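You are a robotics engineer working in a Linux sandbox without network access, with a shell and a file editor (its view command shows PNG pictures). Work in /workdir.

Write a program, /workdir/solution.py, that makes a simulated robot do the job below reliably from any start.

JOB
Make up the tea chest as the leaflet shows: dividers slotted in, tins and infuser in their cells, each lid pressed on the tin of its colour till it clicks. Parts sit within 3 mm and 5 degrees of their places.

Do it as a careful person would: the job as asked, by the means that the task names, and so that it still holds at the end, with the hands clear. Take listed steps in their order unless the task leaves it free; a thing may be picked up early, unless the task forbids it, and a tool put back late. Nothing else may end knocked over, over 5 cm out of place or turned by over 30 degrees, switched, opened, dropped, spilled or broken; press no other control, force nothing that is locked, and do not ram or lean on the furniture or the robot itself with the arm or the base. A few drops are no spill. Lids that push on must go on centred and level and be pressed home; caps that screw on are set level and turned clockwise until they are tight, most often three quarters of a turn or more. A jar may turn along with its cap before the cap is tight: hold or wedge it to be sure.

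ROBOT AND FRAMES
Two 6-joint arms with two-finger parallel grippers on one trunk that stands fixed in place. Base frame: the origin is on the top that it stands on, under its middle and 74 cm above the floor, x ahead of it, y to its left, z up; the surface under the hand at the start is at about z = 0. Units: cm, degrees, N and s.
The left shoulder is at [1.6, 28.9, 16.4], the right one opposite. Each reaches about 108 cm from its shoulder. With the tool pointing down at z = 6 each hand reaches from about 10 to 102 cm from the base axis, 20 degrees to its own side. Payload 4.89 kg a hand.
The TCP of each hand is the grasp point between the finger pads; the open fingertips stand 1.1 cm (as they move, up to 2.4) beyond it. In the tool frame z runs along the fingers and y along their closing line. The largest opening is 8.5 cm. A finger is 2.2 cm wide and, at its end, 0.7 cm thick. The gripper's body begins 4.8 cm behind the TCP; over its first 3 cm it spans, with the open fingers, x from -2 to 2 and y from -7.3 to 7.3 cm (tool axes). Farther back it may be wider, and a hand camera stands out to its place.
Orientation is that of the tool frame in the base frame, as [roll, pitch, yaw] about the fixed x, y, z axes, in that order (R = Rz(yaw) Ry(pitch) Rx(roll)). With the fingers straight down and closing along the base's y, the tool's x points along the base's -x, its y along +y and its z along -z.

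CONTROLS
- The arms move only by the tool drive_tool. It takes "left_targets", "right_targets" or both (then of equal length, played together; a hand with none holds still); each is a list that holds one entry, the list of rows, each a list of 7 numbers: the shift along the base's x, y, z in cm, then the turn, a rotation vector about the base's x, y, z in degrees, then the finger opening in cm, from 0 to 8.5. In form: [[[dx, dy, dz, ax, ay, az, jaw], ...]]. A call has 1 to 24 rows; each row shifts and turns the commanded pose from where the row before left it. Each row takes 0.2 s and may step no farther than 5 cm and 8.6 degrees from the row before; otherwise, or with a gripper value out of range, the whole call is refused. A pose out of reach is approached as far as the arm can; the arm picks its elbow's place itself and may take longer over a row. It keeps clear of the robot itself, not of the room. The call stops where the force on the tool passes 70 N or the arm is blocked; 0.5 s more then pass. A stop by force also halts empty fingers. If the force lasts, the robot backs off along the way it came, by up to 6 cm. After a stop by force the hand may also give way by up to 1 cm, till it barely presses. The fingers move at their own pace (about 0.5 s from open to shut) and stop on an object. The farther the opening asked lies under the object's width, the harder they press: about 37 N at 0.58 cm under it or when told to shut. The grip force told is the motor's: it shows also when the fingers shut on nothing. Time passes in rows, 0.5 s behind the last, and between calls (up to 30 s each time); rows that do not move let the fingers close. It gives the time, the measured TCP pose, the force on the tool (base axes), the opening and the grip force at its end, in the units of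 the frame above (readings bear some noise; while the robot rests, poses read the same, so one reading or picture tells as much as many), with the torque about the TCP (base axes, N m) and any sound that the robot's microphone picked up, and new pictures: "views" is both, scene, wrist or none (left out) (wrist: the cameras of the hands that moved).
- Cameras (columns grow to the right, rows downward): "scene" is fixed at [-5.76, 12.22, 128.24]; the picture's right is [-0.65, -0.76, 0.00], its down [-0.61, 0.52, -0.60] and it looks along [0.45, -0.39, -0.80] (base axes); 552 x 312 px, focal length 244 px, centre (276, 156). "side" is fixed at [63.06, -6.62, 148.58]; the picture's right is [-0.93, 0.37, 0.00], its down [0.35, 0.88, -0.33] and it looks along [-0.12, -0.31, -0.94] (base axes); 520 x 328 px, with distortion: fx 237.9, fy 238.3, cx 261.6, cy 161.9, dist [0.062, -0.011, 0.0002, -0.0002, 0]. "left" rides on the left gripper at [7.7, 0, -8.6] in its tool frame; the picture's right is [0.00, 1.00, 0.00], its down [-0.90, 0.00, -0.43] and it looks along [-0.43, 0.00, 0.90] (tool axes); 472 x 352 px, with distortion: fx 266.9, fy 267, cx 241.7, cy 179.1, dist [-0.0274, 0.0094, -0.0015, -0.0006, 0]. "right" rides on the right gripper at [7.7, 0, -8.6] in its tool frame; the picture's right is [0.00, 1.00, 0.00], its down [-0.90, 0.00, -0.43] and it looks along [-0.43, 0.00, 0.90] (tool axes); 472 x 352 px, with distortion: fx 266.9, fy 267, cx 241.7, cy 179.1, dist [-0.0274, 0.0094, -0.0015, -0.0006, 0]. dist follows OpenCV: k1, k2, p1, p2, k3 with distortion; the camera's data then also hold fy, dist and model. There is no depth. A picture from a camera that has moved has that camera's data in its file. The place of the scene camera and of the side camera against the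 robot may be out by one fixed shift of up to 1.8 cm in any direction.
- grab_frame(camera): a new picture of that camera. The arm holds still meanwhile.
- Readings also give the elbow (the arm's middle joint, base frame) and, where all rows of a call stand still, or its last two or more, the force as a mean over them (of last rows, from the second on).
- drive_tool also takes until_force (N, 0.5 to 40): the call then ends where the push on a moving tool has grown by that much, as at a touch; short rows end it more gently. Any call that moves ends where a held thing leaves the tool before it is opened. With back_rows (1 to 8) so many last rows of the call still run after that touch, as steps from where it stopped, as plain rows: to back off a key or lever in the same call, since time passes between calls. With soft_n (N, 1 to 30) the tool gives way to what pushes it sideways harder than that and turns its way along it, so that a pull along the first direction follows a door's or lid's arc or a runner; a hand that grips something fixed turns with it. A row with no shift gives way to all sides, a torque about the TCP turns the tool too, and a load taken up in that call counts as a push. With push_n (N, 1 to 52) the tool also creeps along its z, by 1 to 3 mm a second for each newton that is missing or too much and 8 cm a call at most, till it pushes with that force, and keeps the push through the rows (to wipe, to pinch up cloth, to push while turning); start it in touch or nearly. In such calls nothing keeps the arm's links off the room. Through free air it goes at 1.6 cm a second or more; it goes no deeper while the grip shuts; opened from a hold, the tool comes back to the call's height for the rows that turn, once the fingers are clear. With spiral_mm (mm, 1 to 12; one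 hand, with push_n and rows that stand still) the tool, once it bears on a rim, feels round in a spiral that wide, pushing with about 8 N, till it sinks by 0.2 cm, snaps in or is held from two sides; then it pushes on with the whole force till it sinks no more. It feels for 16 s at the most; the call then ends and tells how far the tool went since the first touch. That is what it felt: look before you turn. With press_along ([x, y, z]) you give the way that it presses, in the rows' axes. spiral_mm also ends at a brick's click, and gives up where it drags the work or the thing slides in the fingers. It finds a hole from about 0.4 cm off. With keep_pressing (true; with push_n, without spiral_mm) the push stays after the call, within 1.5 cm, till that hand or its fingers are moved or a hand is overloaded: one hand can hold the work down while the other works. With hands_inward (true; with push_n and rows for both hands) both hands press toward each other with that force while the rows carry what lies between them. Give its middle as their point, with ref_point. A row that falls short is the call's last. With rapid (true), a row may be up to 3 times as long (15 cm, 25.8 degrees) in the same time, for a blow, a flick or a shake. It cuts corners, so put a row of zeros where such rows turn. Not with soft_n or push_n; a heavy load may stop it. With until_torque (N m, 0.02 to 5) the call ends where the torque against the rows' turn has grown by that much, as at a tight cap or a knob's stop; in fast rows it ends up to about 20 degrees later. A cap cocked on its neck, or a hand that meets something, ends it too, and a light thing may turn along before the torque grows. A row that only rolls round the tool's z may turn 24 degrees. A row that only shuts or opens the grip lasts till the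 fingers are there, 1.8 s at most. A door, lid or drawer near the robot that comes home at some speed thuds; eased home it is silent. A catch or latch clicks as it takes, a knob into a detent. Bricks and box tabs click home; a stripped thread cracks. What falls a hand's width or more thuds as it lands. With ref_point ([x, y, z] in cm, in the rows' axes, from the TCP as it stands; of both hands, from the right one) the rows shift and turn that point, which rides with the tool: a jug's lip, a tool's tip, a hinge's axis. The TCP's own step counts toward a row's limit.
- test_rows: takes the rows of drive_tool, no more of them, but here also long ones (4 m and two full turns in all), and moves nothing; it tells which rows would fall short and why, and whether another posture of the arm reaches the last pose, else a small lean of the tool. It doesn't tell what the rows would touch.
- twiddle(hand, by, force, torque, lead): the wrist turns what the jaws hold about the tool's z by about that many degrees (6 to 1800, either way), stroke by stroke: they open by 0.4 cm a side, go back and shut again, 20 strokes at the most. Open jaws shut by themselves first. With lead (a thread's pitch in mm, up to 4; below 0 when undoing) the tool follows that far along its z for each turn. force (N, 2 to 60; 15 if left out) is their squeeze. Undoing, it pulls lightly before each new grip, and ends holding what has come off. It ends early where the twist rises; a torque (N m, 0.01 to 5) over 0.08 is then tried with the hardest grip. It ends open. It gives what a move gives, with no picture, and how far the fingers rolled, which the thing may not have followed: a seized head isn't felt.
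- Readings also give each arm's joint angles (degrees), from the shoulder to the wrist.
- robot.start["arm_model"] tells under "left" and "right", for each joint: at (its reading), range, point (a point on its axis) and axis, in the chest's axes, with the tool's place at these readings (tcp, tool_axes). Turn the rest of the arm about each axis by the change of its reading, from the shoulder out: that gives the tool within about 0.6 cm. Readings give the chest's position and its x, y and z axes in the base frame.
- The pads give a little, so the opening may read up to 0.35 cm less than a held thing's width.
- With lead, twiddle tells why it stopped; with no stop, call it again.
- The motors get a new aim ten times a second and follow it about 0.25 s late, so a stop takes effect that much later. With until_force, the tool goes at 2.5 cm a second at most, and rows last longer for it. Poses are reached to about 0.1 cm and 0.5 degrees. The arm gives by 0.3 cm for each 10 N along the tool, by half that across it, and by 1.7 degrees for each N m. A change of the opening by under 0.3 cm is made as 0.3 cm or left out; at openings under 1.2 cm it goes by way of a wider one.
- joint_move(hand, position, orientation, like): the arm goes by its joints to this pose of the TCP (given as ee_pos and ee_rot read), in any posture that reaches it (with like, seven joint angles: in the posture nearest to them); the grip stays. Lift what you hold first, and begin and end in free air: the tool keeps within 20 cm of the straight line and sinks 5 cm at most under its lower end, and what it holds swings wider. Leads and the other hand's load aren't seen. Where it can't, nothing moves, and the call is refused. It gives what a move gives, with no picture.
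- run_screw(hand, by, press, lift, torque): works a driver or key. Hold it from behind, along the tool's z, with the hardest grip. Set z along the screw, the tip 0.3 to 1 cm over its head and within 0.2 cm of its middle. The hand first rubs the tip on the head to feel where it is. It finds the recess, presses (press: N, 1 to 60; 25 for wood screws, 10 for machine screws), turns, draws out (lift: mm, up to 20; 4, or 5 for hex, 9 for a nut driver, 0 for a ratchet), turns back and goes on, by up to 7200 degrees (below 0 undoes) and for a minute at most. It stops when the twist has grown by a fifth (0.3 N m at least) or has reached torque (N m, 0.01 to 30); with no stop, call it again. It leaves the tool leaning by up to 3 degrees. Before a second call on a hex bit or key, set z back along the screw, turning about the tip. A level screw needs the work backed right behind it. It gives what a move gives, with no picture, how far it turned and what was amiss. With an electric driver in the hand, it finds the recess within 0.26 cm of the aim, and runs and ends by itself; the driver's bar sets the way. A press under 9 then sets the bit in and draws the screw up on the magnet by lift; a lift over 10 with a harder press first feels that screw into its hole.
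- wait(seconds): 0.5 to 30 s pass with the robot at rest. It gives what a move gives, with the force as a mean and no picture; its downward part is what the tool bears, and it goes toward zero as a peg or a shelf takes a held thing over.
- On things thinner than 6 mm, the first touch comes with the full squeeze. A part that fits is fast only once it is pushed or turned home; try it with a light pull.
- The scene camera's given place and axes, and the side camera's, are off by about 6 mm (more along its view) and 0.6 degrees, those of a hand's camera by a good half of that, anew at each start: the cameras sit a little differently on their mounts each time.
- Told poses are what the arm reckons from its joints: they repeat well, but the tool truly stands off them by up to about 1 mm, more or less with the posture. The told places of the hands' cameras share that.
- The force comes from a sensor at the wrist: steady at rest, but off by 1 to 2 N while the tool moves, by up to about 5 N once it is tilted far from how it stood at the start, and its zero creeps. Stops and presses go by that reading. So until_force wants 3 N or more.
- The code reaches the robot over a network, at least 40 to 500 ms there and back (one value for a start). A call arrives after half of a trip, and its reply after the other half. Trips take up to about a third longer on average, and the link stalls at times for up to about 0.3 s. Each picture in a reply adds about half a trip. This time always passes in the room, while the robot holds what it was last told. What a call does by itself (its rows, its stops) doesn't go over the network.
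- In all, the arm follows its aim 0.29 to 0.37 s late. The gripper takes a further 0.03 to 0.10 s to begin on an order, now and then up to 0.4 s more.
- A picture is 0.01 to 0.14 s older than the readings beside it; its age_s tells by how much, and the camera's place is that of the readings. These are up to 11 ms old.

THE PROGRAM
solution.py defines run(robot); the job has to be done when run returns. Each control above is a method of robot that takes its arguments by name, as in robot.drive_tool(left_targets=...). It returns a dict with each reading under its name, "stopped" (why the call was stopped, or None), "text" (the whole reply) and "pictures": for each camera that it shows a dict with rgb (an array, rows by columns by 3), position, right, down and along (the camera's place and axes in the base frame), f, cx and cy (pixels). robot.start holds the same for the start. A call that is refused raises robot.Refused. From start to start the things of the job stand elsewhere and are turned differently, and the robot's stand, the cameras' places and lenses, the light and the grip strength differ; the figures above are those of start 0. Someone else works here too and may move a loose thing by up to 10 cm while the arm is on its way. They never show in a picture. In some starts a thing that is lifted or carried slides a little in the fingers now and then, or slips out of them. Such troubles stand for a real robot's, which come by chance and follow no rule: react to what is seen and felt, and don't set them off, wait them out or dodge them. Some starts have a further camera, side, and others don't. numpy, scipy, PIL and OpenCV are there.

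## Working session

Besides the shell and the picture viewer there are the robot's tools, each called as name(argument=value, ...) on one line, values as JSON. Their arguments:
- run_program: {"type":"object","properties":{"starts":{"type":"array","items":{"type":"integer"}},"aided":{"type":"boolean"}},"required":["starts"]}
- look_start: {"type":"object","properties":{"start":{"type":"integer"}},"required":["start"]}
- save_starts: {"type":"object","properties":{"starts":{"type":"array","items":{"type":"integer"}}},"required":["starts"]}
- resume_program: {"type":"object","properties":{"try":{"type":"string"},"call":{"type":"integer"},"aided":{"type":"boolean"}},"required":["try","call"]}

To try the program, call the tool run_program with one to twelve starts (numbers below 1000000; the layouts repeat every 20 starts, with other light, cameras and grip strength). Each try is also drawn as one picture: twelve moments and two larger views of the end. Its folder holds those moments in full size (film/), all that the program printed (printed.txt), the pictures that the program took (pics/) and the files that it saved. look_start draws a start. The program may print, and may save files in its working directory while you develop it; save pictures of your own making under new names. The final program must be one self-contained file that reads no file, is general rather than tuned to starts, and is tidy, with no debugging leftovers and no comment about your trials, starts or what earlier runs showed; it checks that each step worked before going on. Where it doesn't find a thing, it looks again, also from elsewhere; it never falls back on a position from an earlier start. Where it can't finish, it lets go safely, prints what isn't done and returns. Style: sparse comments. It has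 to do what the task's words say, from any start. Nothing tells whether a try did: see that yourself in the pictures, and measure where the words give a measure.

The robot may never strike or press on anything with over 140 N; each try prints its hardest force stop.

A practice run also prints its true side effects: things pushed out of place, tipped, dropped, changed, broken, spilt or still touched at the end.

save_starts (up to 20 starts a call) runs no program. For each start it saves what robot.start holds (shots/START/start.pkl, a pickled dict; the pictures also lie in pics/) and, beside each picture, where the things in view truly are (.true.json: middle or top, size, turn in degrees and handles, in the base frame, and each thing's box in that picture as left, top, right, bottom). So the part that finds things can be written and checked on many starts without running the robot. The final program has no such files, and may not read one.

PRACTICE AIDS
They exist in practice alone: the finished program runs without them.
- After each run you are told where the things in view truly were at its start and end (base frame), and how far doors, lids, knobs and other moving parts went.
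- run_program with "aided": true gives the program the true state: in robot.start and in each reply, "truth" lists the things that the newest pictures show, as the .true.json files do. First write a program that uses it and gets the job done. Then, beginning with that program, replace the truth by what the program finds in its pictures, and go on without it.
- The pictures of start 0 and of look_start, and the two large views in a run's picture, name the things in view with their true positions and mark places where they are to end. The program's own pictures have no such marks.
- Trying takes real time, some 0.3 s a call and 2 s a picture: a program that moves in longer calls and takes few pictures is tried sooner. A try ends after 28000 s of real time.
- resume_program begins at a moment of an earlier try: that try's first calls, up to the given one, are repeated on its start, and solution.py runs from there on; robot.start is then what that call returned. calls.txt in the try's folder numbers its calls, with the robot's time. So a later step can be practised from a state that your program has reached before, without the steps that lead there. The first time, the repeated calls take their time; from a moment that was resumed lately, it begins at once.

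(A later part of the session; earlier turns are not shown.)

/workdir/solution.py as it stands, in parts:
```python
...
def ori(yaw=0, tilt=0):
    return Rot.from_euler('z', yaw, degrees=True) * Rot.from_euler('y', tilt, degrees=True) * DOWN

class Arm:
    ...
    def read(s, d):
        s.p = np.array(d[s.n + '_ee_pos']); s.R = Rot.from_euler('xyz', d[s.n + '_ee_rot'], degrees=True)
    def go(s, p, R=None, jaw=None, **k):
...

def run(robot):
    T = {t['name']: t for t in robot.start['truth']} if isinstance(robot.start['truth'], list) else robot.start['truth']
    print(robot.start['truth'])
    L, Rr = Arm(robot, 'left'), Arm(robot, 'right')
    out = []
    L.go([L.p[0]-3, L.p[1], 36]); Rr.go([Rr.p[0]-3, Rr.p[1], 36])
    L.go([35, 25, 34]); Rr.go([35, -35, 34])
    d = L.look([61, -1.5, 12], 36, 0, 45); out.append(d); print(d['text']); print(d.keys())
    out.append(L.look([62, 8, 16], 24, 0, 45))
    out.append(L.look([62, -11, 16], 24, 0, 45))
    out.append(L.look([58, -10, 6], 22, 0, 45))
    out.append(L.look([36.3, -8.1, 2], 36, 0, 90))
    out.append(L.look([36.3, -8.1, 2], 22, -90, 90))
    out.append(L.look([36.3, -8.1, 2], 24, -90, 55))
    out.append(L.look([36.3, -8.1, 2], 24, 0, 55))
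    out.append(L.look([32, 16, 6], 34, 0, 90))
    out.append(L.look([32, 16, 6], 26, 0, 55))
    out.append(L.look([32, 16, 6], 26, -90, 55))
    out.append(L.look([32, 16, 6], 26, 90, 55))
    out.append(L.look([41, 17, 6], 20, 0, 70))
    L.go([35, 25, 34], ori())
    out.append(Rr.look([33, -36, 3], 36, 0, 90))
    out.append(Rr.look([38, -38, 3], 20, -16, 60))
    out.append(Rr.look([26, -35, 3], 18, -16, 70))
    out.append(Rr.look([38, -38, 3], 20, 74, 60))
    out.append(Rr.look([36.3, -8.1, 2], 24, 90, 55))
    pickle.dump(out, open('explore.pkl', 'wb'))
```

View /workdir/v/e0.png

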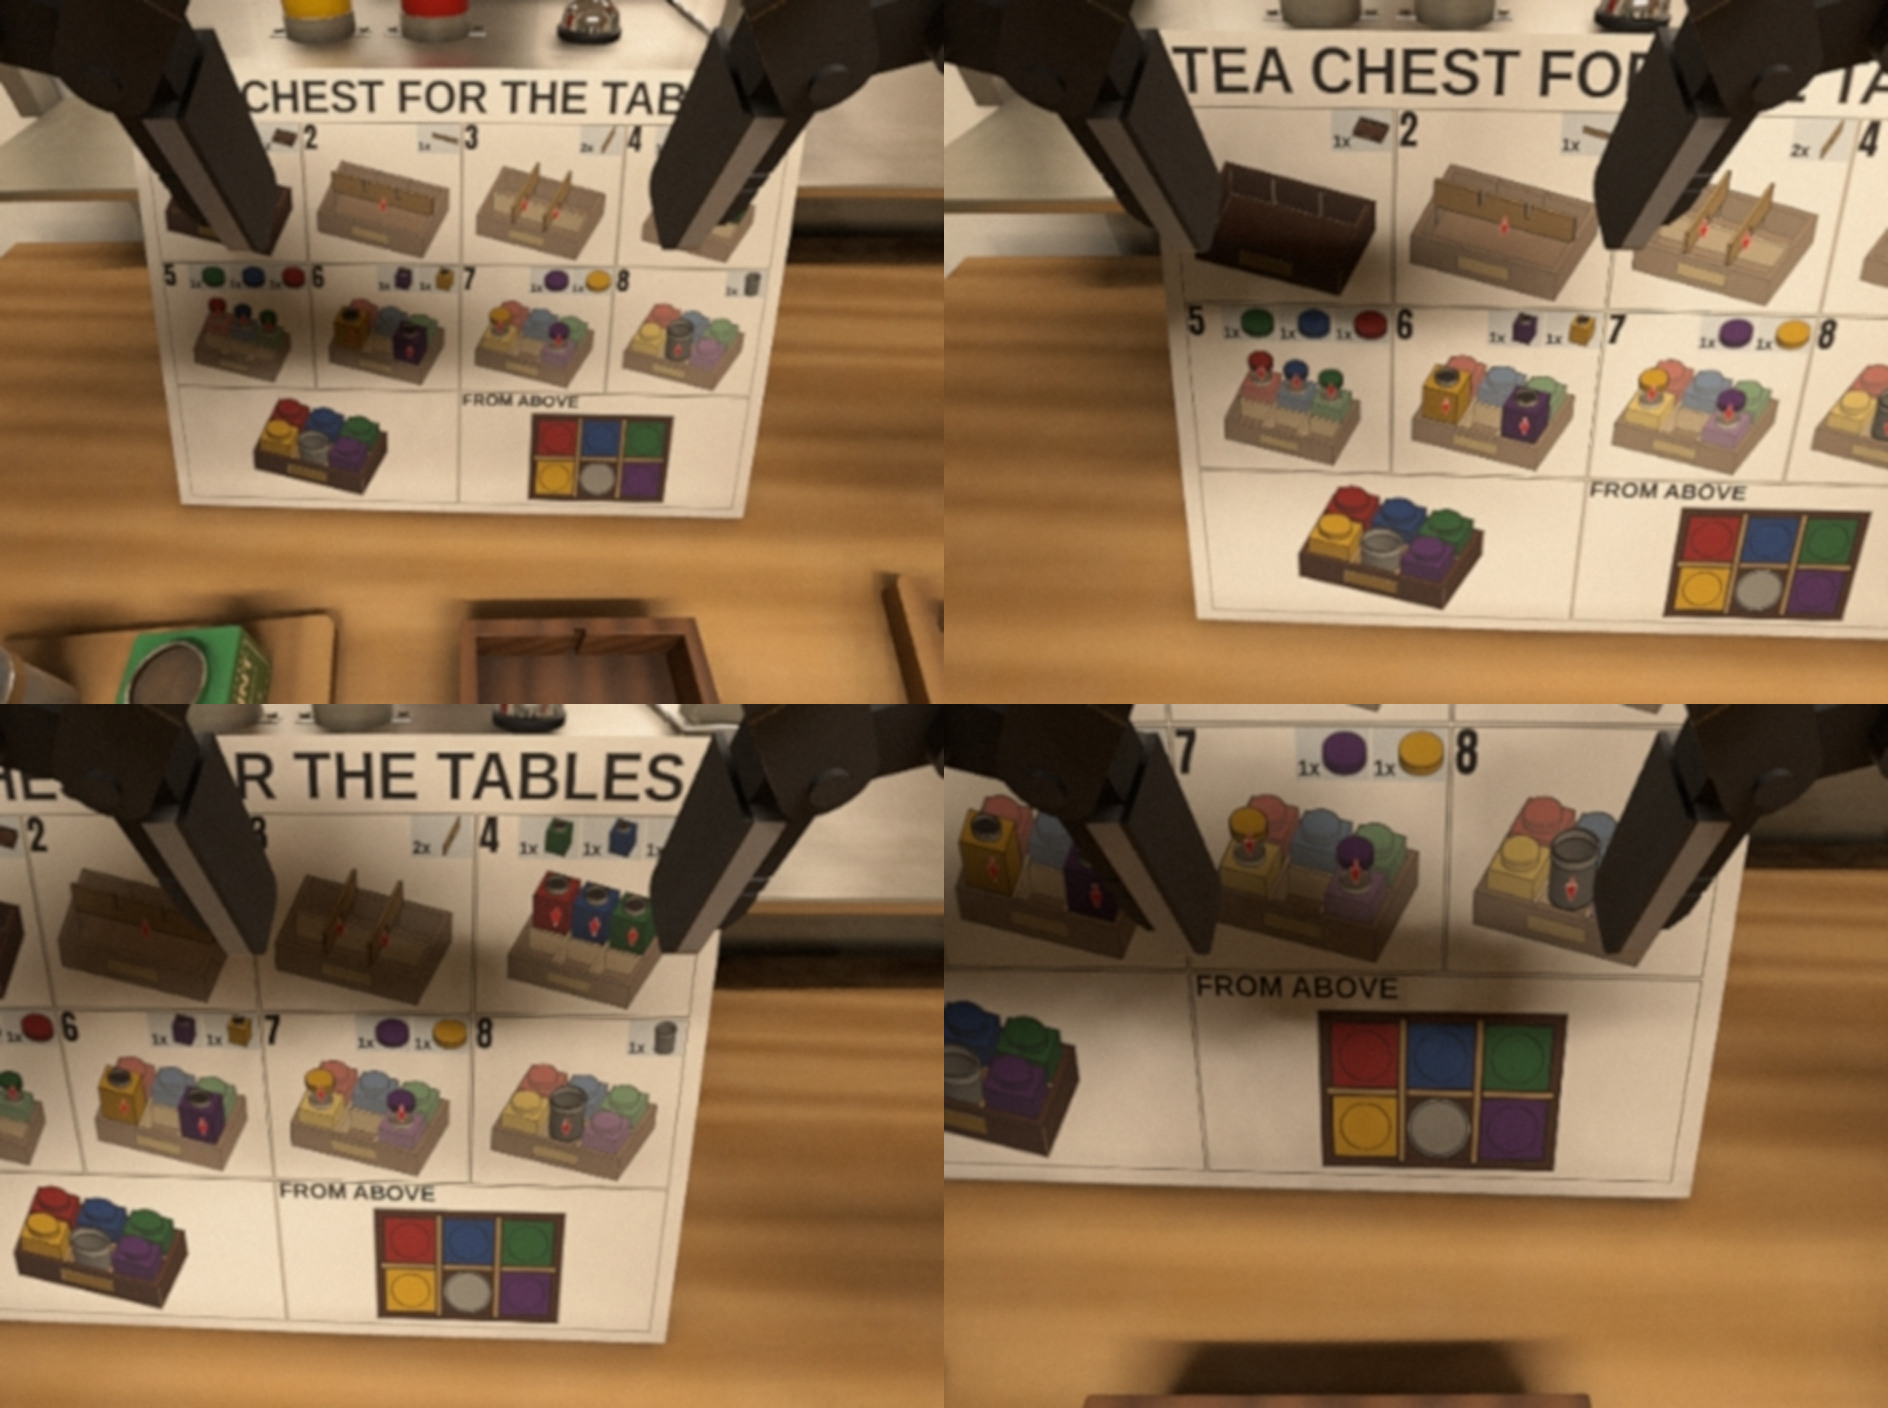

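View /workdir/v/e1.png

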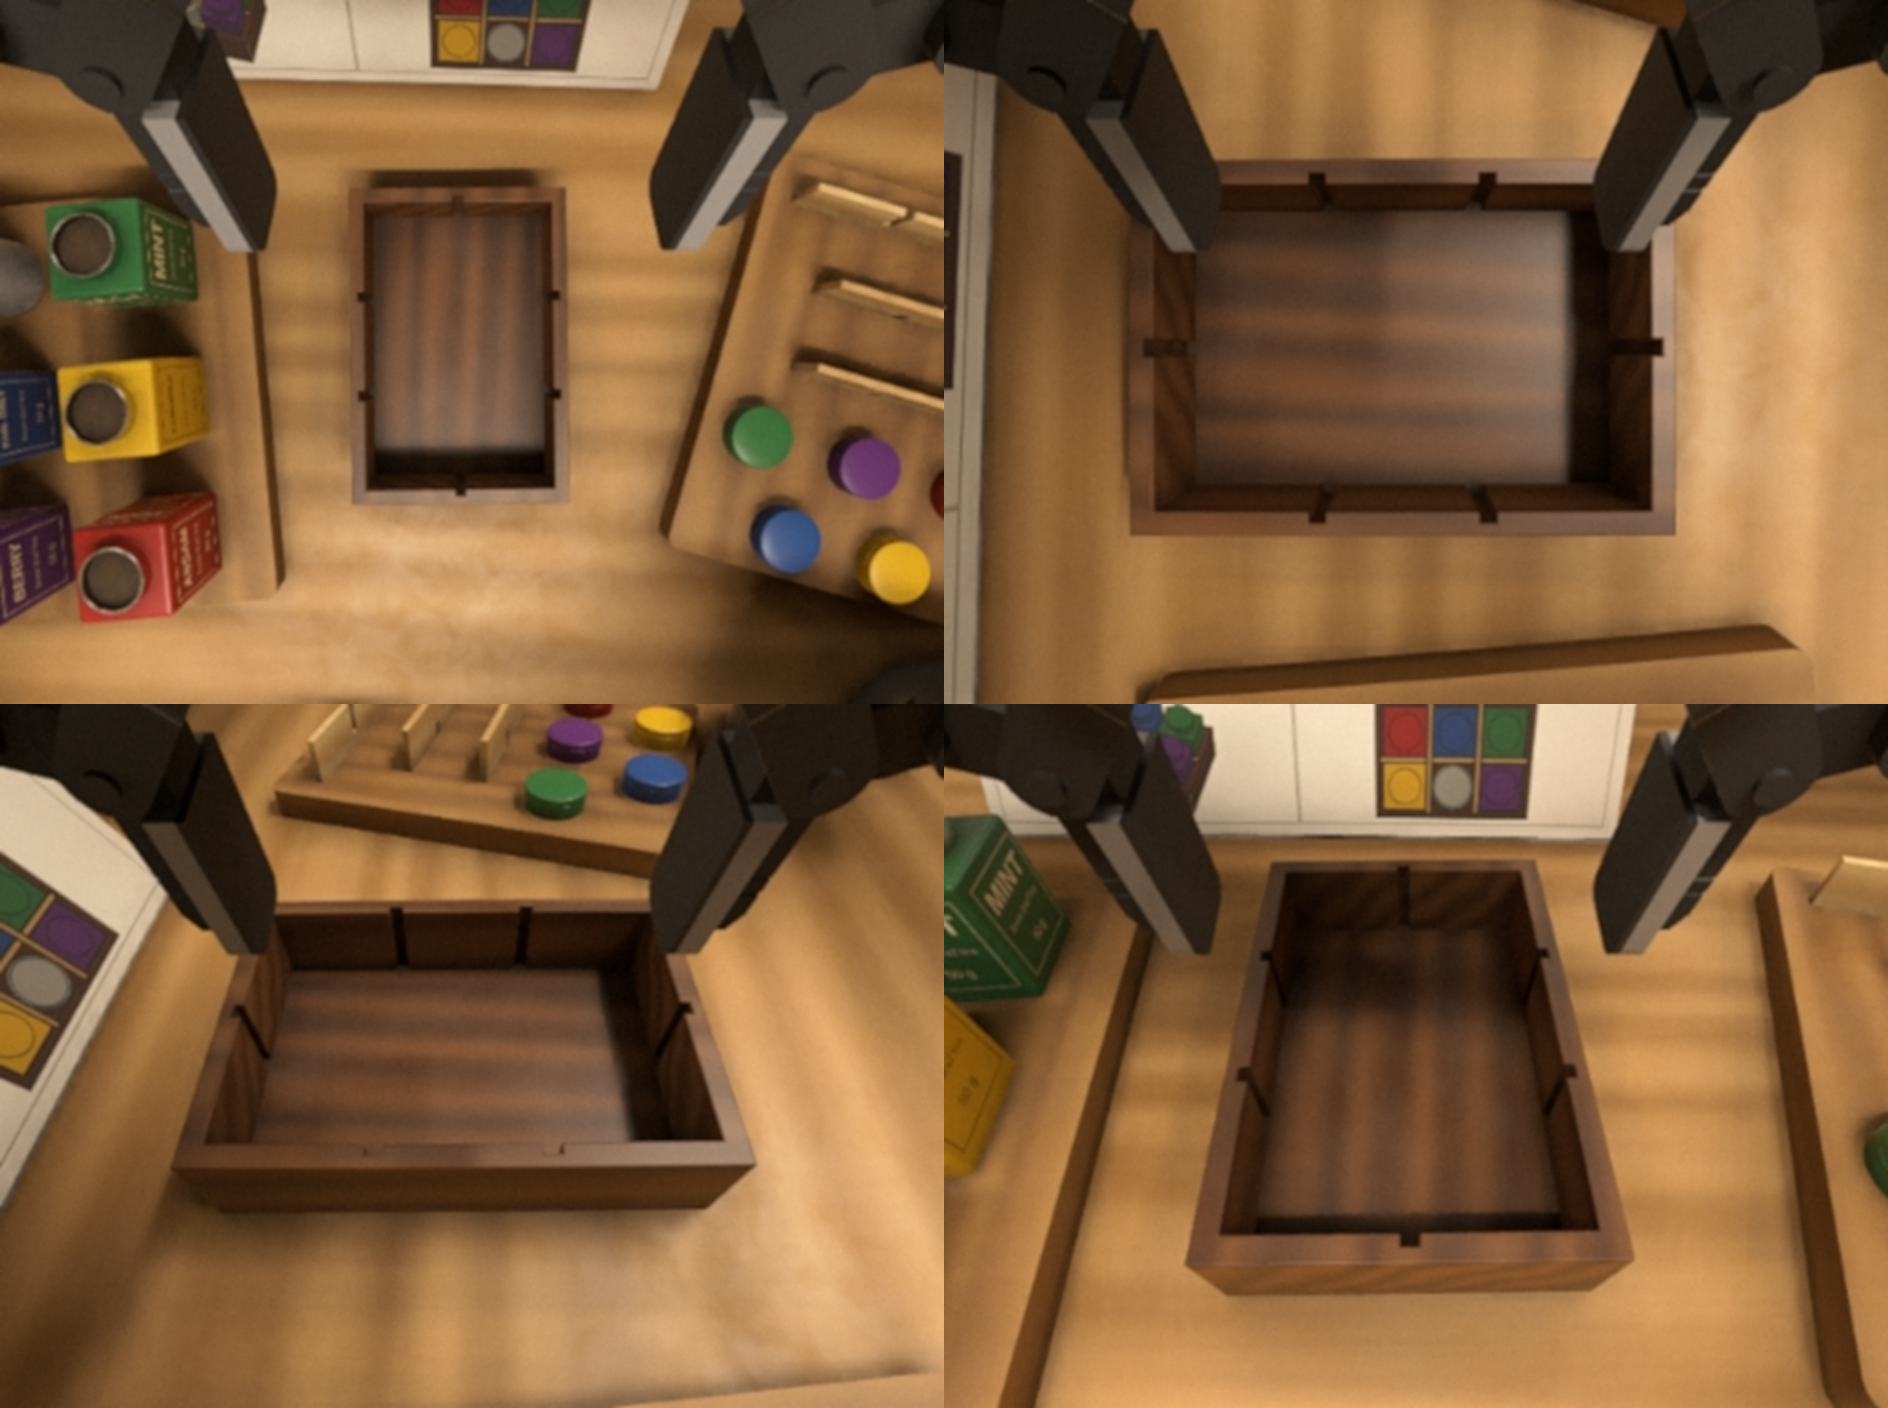

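View /workdir/v/e2.png

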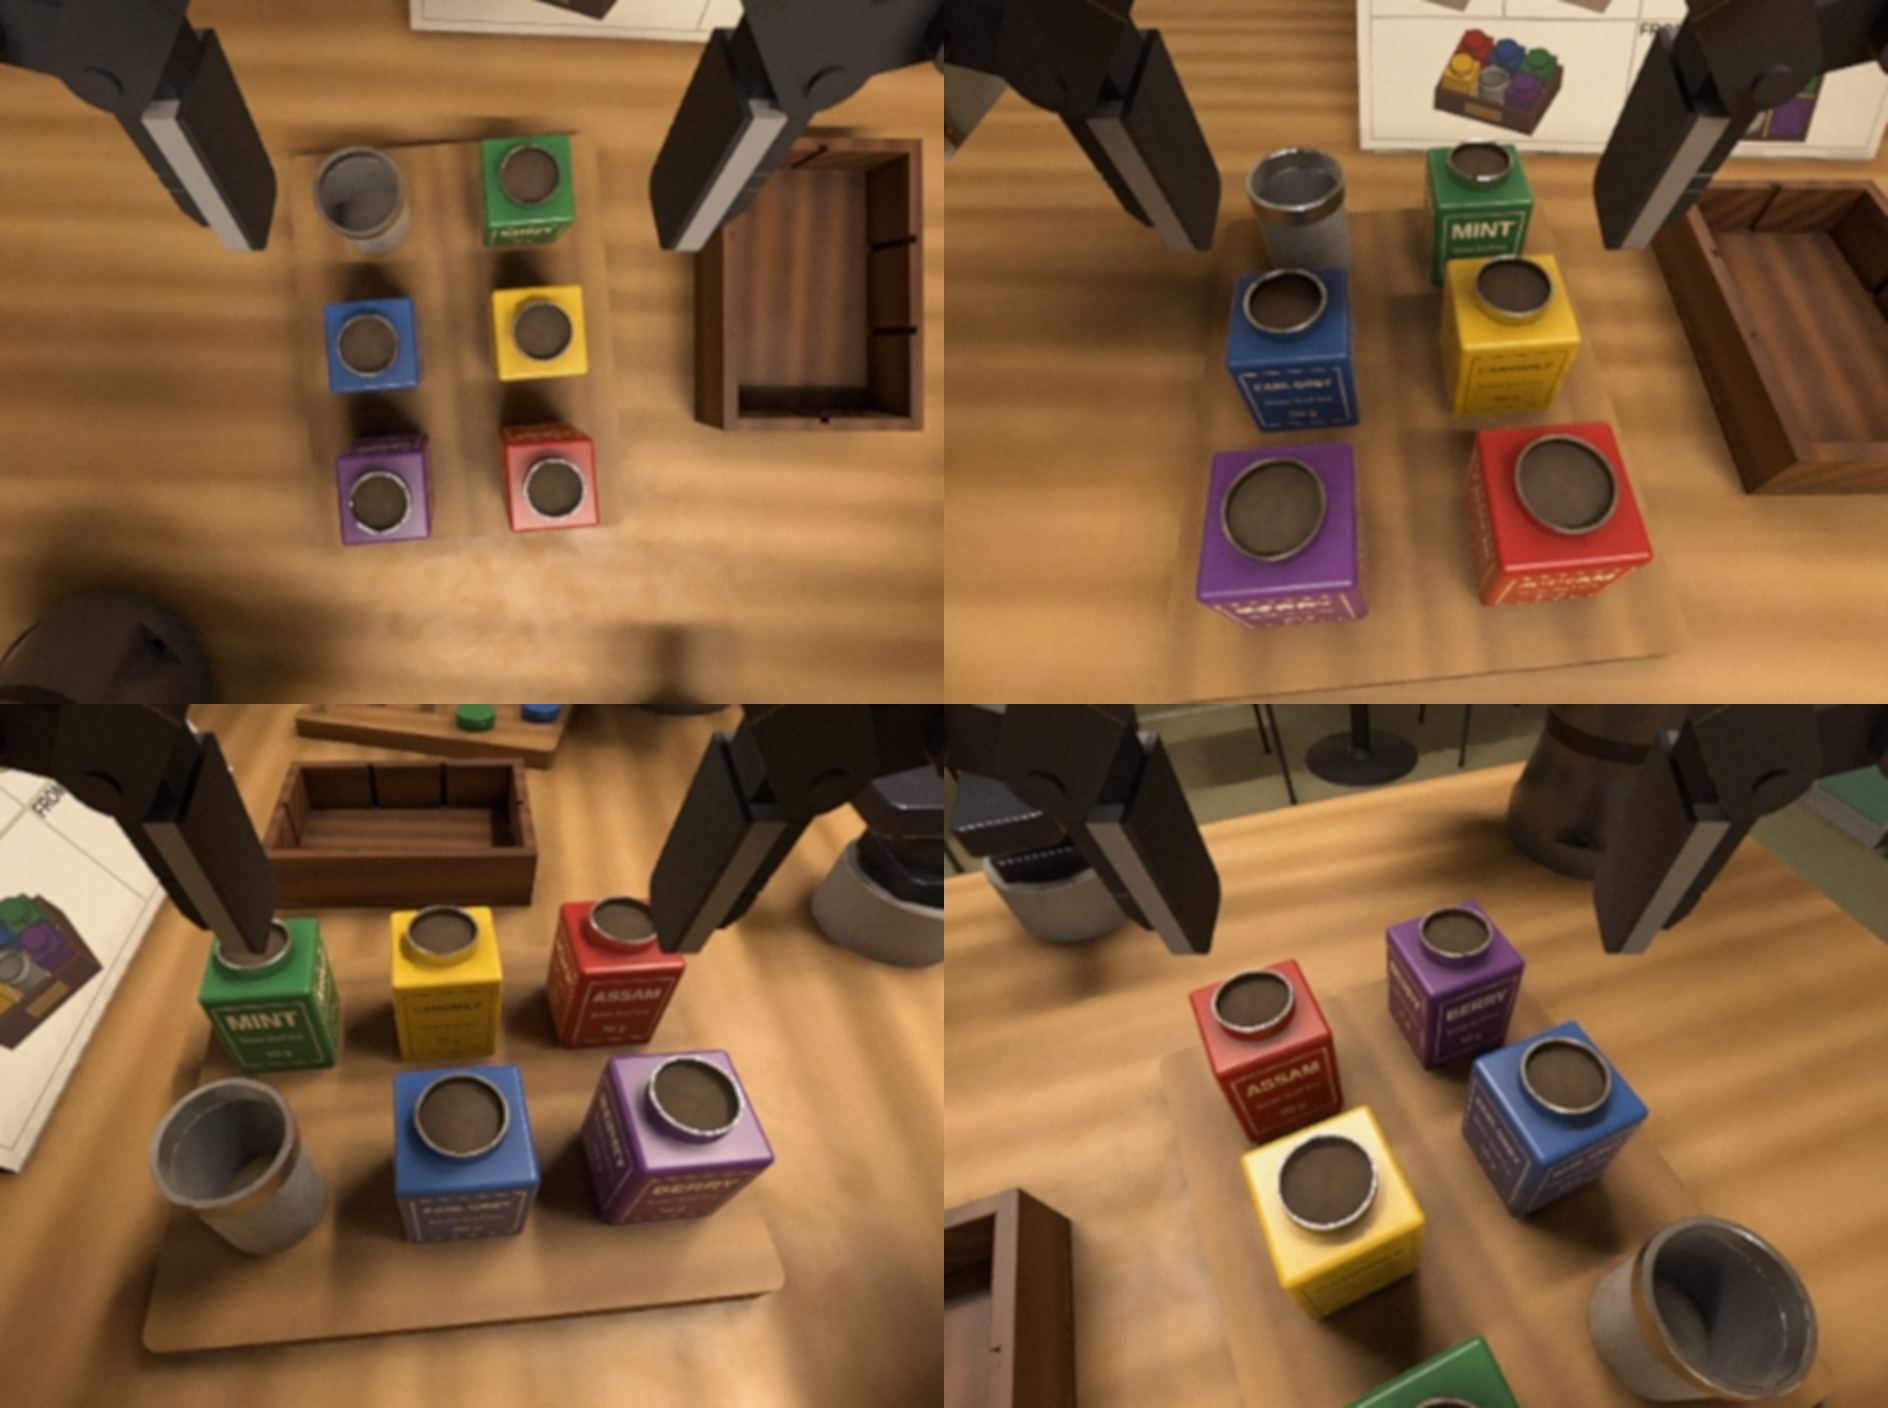

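View /workdir/v/e3.png

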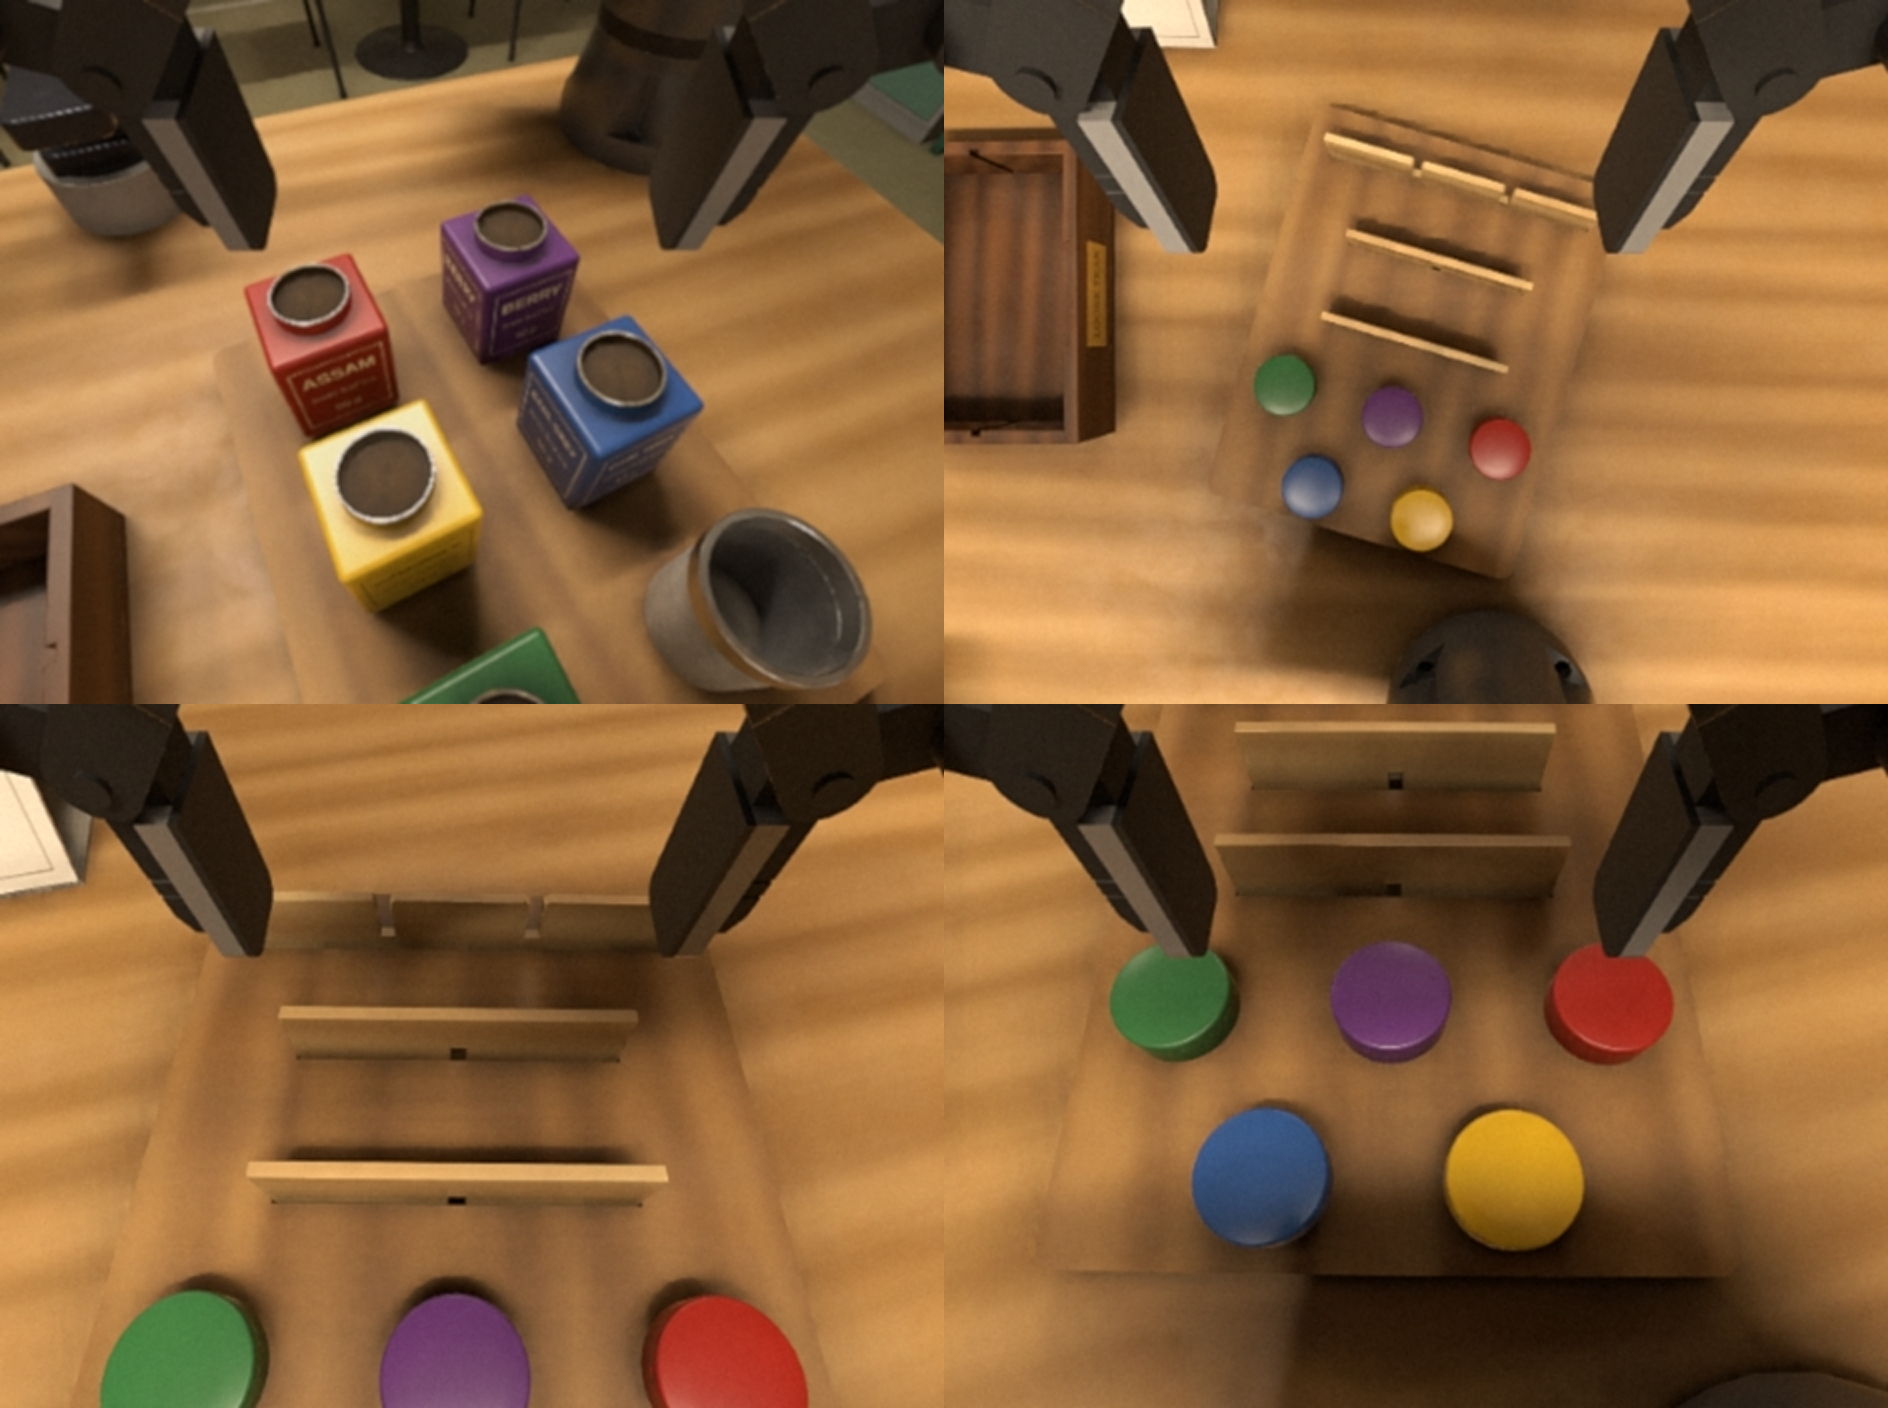

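```bash
cd /workdir; cp solution.py explore1.py; python3 - <<'E'
s=open('explore1.py').read()
s=s[:s.index('def run(')]
s+='''
def run(robot):
    L, Rr = Arm(robot, 'left'), Arm(robot, 'right')
    print([m for m in dir(robot) if not m.startswith('_')])
    out = []
    L.go([L.p[0]-3, L.p[1], 36]); Rr.go([Rr.p[0]-3, Rr.p[1], 36])
    L.go([35, 30, 30]); Rr.go([35, -35, 22])
    def test(A, p, yaw, tilt=0):
        dp = np.array(p) - A.p; dr = (ori(yaw, tilt) * A.R.inv()).as_rotvec(degrees=True)
        d = robot.test_rows(**{A.n + '_targets': [[[float(dp[0]), float(dp[1]), 0, *map(float, dr), 6], [0, 0, float(dp[2]), 0, 0, 0, 6]]]})
        print('TEST', A.n, p, yaw, tilt, {k: v for k, v in d.items() if k not in ('truth', 'pictures')})
    for p in ([21.3, -37, 4.5], [20.8, -44.2, 4.5], [26, -42.3, 4.5], [23.4, -29.7, 4.5]):
        for yaw in (0, -90, 90, 170):
            test(Rr, p, yaw)
    for p in ([21.3, -37, 4.5], [20.8, -44.2, 4.5], [23, 35, 9]):
        for yaw in (0, -90):
            test(L, p, yaw)
    Rr.go([40, -55, 12], ori(0))
    for jaw in (8.5, 7, 5.3, 4.1, 2, 0.5):
        Rr.go([40, -58, 4], ori(0), jaw=jaw)
        d = robot.drive_tool(right_targets=[[[0,0,0,0,0,0,jaw]]*3])
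        d = robot.drive_tool(right_targets=[[[0,0,-0.15,0,0,0,jaw]]*24], until_force=3)
        Rr.read(d)
        print(jaw, d['stopped'], d['right_ee_pos'], d['right_wrist_force'], d['right_gripper_width'], d['clock'])
        d = robot.wait(seconds=0.5)
        print(jaw, d['stopped'], d['right_ee_pos'], d['right_wrist_force'], d['right_gripper_width'], d['clock'])
    print(d['text']); print(d.keys())
    Rr.go([40, -55, 20], ori(0))
    for i in range(4):
        d = robot.drive_tool(right_targets=[[[0,0,0,0,0,0,8.5]]])
        print('still', d['right_ee_pos'], d['right_ee_rot'], d['clock'])
    for i in range(6):
        d = robot.drive_tool(right_targets=[[[0.03,0,0,0,0,0.1,8.5]]])
        print('step', d['right_ee_pos'], d['right_ee_rot'], d['clock'])
    for i in range(6):
        d = robot.drive_tool(right_targets=[[[-0.03,0,0,0,0,-0.1,8.5]]])
        print('step', d['right_ee_pos'], d['right_ee_rot'], d['clock'])
    for i in range(4):
        d = robot.drive_tool(right_targets=[[[0,3*(-1)**i,0,0,0,0,8.5]]*3], views='wrist')
        print('big', d['right_ee_pos'], d['right_ee_rot'], d['clock'], d['pictures']['right']['position'])
        d = robot.wait(seconds=1)
        print('rest', d['right_ee_pos'], d['right_ee_rot'], d['clock'])
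    print(d['text'])
'''
open('solution.py','w').write(s)
E
```

```text
(no output)
```

run_program(starts=[0])

```text
start 0: the program ran to its end; ended at 91 s after 76 calls; force stops 0; side effects: none; picture: runs/003_start0/film.png
truly, at the start (base frame, cm): wooden tea chest middle [36.3, -8.1, 2.4], turned 0.0 degrees; long divider middle [43.6, -39.7, 2.8], turned -106.0 degrees; short divider middle [33.1, -36.6, 2.8], turned -106.0 degrees; short divider middle [38.3, -38.1, 2.8], turned -106.0 degrees; red tea tin middle [23.9, 10.6, 5.8], turned -85.0 degrees; blue tea tin middle [32.0, 21.3, 5.8], turned -85.0 degrees; green tea tin middle [41.8, 12.1, 5.8], turned -85.0 degrees; yellow tea tin middle [32.8, 11.3, 5.8], turned -85.0 degrees; purple tea tin middle [23.0, 20.6, 5.8], turned -85.0 degrees; tea infuser middle [41.0, 22.1, 5.5], turned -85.0 degrees; red tin lid middle [26.0, -42.3, 2.8], turned -106.0 degrees; blue tin lid middle [23.4, -29.7, 2.8], turned -106.0 degrees; green tin lid middle [30.2, -27.9, 2.8], turned -106.0 degrees; yellow tin lid middle [21.3, -37.0, 2.8], turned -106.0 degrees; purple tin lid middle [28.1, -35.1, 2.8], turned -106.0 degrees; tea chest leaflet middle [64.6, -1.5, 13.3], turned -92.0 degrees
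truly, at the end (base frame, cm): wooden tea chest middle [36.3, -8.1, 2.4], turned 0.0 degrees; long divider middle [43.6, -39.7, 2.8], turned -106.0 degrees; short divider middle [33.1, -36.6, 2.8], turned -106.0 degrees; short divider middle [38.3, -38.1, 2.8], turned -106.0 degrees; red tea tin middle [23.9, 10.6, 5.8], turned -85.0 degrees; blue tea tin middle [32.0, 21.3, 5.8], turned -85.0 degrees; green tea tin middle [41.8, 12.1, 5.8], turned -85.0 degrees; yellow tea tin middle [32.8, 11.3, 5.8], turned -85.0 degrees; purple tea tin middle [23.0, 20.6, 5.8], turned -85.0 degrees; tea infuser middle [41.0, 22.1, 5.5], turned -85.0 degrees; red tin lid middle [26.0, -42.3, 2.8], turned -106.0 degrees; blue tin lid middle [23.4, -29.7, 2.8], turned -106.0 degrees; green tin lid middle [30.2, -27.9, 2.8], turned -106.0 degrees; yellow tin lid middle [21.3, -37.0, 2.8], turned -106.0 degrees; purple tin lid middle [28.1, -35.1, 2.8], turned -106.0 degrees; divider board middle [33.1, -36.6, 1.0], turned -106.0 degrees
e_rot', 'right_wrist_force', 'right_mean force', 'right_moment', 'right_gripper_width', 'right_grasp_force', 'right_joint angles', 'right_elbow', 'chest position', 'chest axes', 'pictures'])
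right to [ 40 -55  20] got [ 39.96 -54.96  19.98] [-179.8, -0.1, 180.0] None 61.3 [-42.4, -18.3, 0.0, 127.0, 108.8, 90.2, -42.4]
still [39.98, -54.96, 19.96] [-179.9, -0.1, 180.0] 62.8
still [39.98, -54.96, 19.96] [-179.9, -0.1, 180.0] 63.8
still [39.98, -54.96, 19.96] [-179.9, -0.1, 180.0] 64.9
still [39.98, -54.96, 19.96] [-179.9, -0.1, 180.0] 65.9
step [40.05, -55.02, 19.96] [-179.9, -0.1, 180.0] 66.9
step [40.04, -55.02, 19.96] [-179.9, -0.1, 180.0] 68.0
step [40.04, -55.02, 19.96] [-179.9, -0.1, 180.0] 69.0
step [40.11, -54.94, 19.97] [-179.9, -0.1, -179.5] 70.1
step [40.17, -55.02, 19.96] [-179.9, -0.1, -179.5] 71.1
step [40.17, -55.01, 19.96] [-179.9, -0.1, -179.5] 72.1
step [40.17, -55.01, 19.96] [-179.9, -0.1, -179.5] 73.1
step [40.17, -55.01, 19.96] [-179.9, -0.1, -179.5] 74.2
step [40.12, -54.96, 19.95] [-179.9, -0.1, -179.5] 75.2
step [40.03, -55.02, 19.96] [-179.9, -0.1, -179.9] 76.3
step [40.04, -55.02, 19.96] [-179.9, -0.1, -180.0] 77.3
step [40.03, -55.02, 19.96] [-179.9, -0.1, -180.0] 78.3
big [39.98, -45.99, 20.0] [-179.7, -0.2, -180.0] 79.8 [ 32.19 -46.05  28.65]
rest [39.99, -46.01, 20.01] [-179.9, -0.1, 180.0] 81.6
big [40.02, -55.0, 19.99] [-180.0, -0.1, 180.0] 83.0 [ 32.22 -55.05  28.66]
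rest [40.0, -55.05, 20.0] [-179.9, -0.1, 180.0] 84.8
big [40.0, -45.99, 19.98] [-179.7, -0.1, 180.0] 86.2 [ 32.21 -46.05  28.63]
rest [40.0, -46.01, 19.98] [-179.9, -0.1, -180.0] 88.0
big [39.99, -55.0, 19.99] [180.0, -0.1, -180.0] 89.4 [ 32.19 -55.09  28.65]
rest [39.99, -54.99, 19.99] [-179.9, -0.1, -180.0] 91.2
clock: 91.2
left_ee_pos: [34.98, 29.98, 29.96]
left_ee_rot: [180.0, 0.1, -180.0]
left_wrist_force: [0.0, 0.5, -0.1]
left_mean force: [0.06, 0.37, 0.13]
left_moment: [-0.07, 0.02, -0.01]
left_gripper_width: 8.52
left_grasp_force: 0.1
left_joint angles: [-2.8, -29.4, 0.0, 118.3, 89.0, 90.0, -2.8]
left_elbow: [-14.81, 40.3, 53.42]
right_ee_pos: [39.99, -54.99, 19.99]
right_ee_rot: [-179.9, -0.1, -180.0]
right_wrist_force: [-0.1, 0.4, 0.4]
right_mean force: [-0.11, 0.45, 0.52]
right_moment: [-0.06, 0.01, 0.01]
right_gripper_width: 8.48
right_grasp_force: 0.0
right_joint angles: [-42.4, -18.2, 0.0, 126.9, 108.7, 90.2, -42.5]
right_elbow: [-3.31, -32.5, 56.81]
chest position: [-0.01, -0.0, 16.4]
chest axes: [[1.0, 0.0, 0.0], [0.0, 1.0, 0.0], [0.0, 0.0, 1.0]]
```

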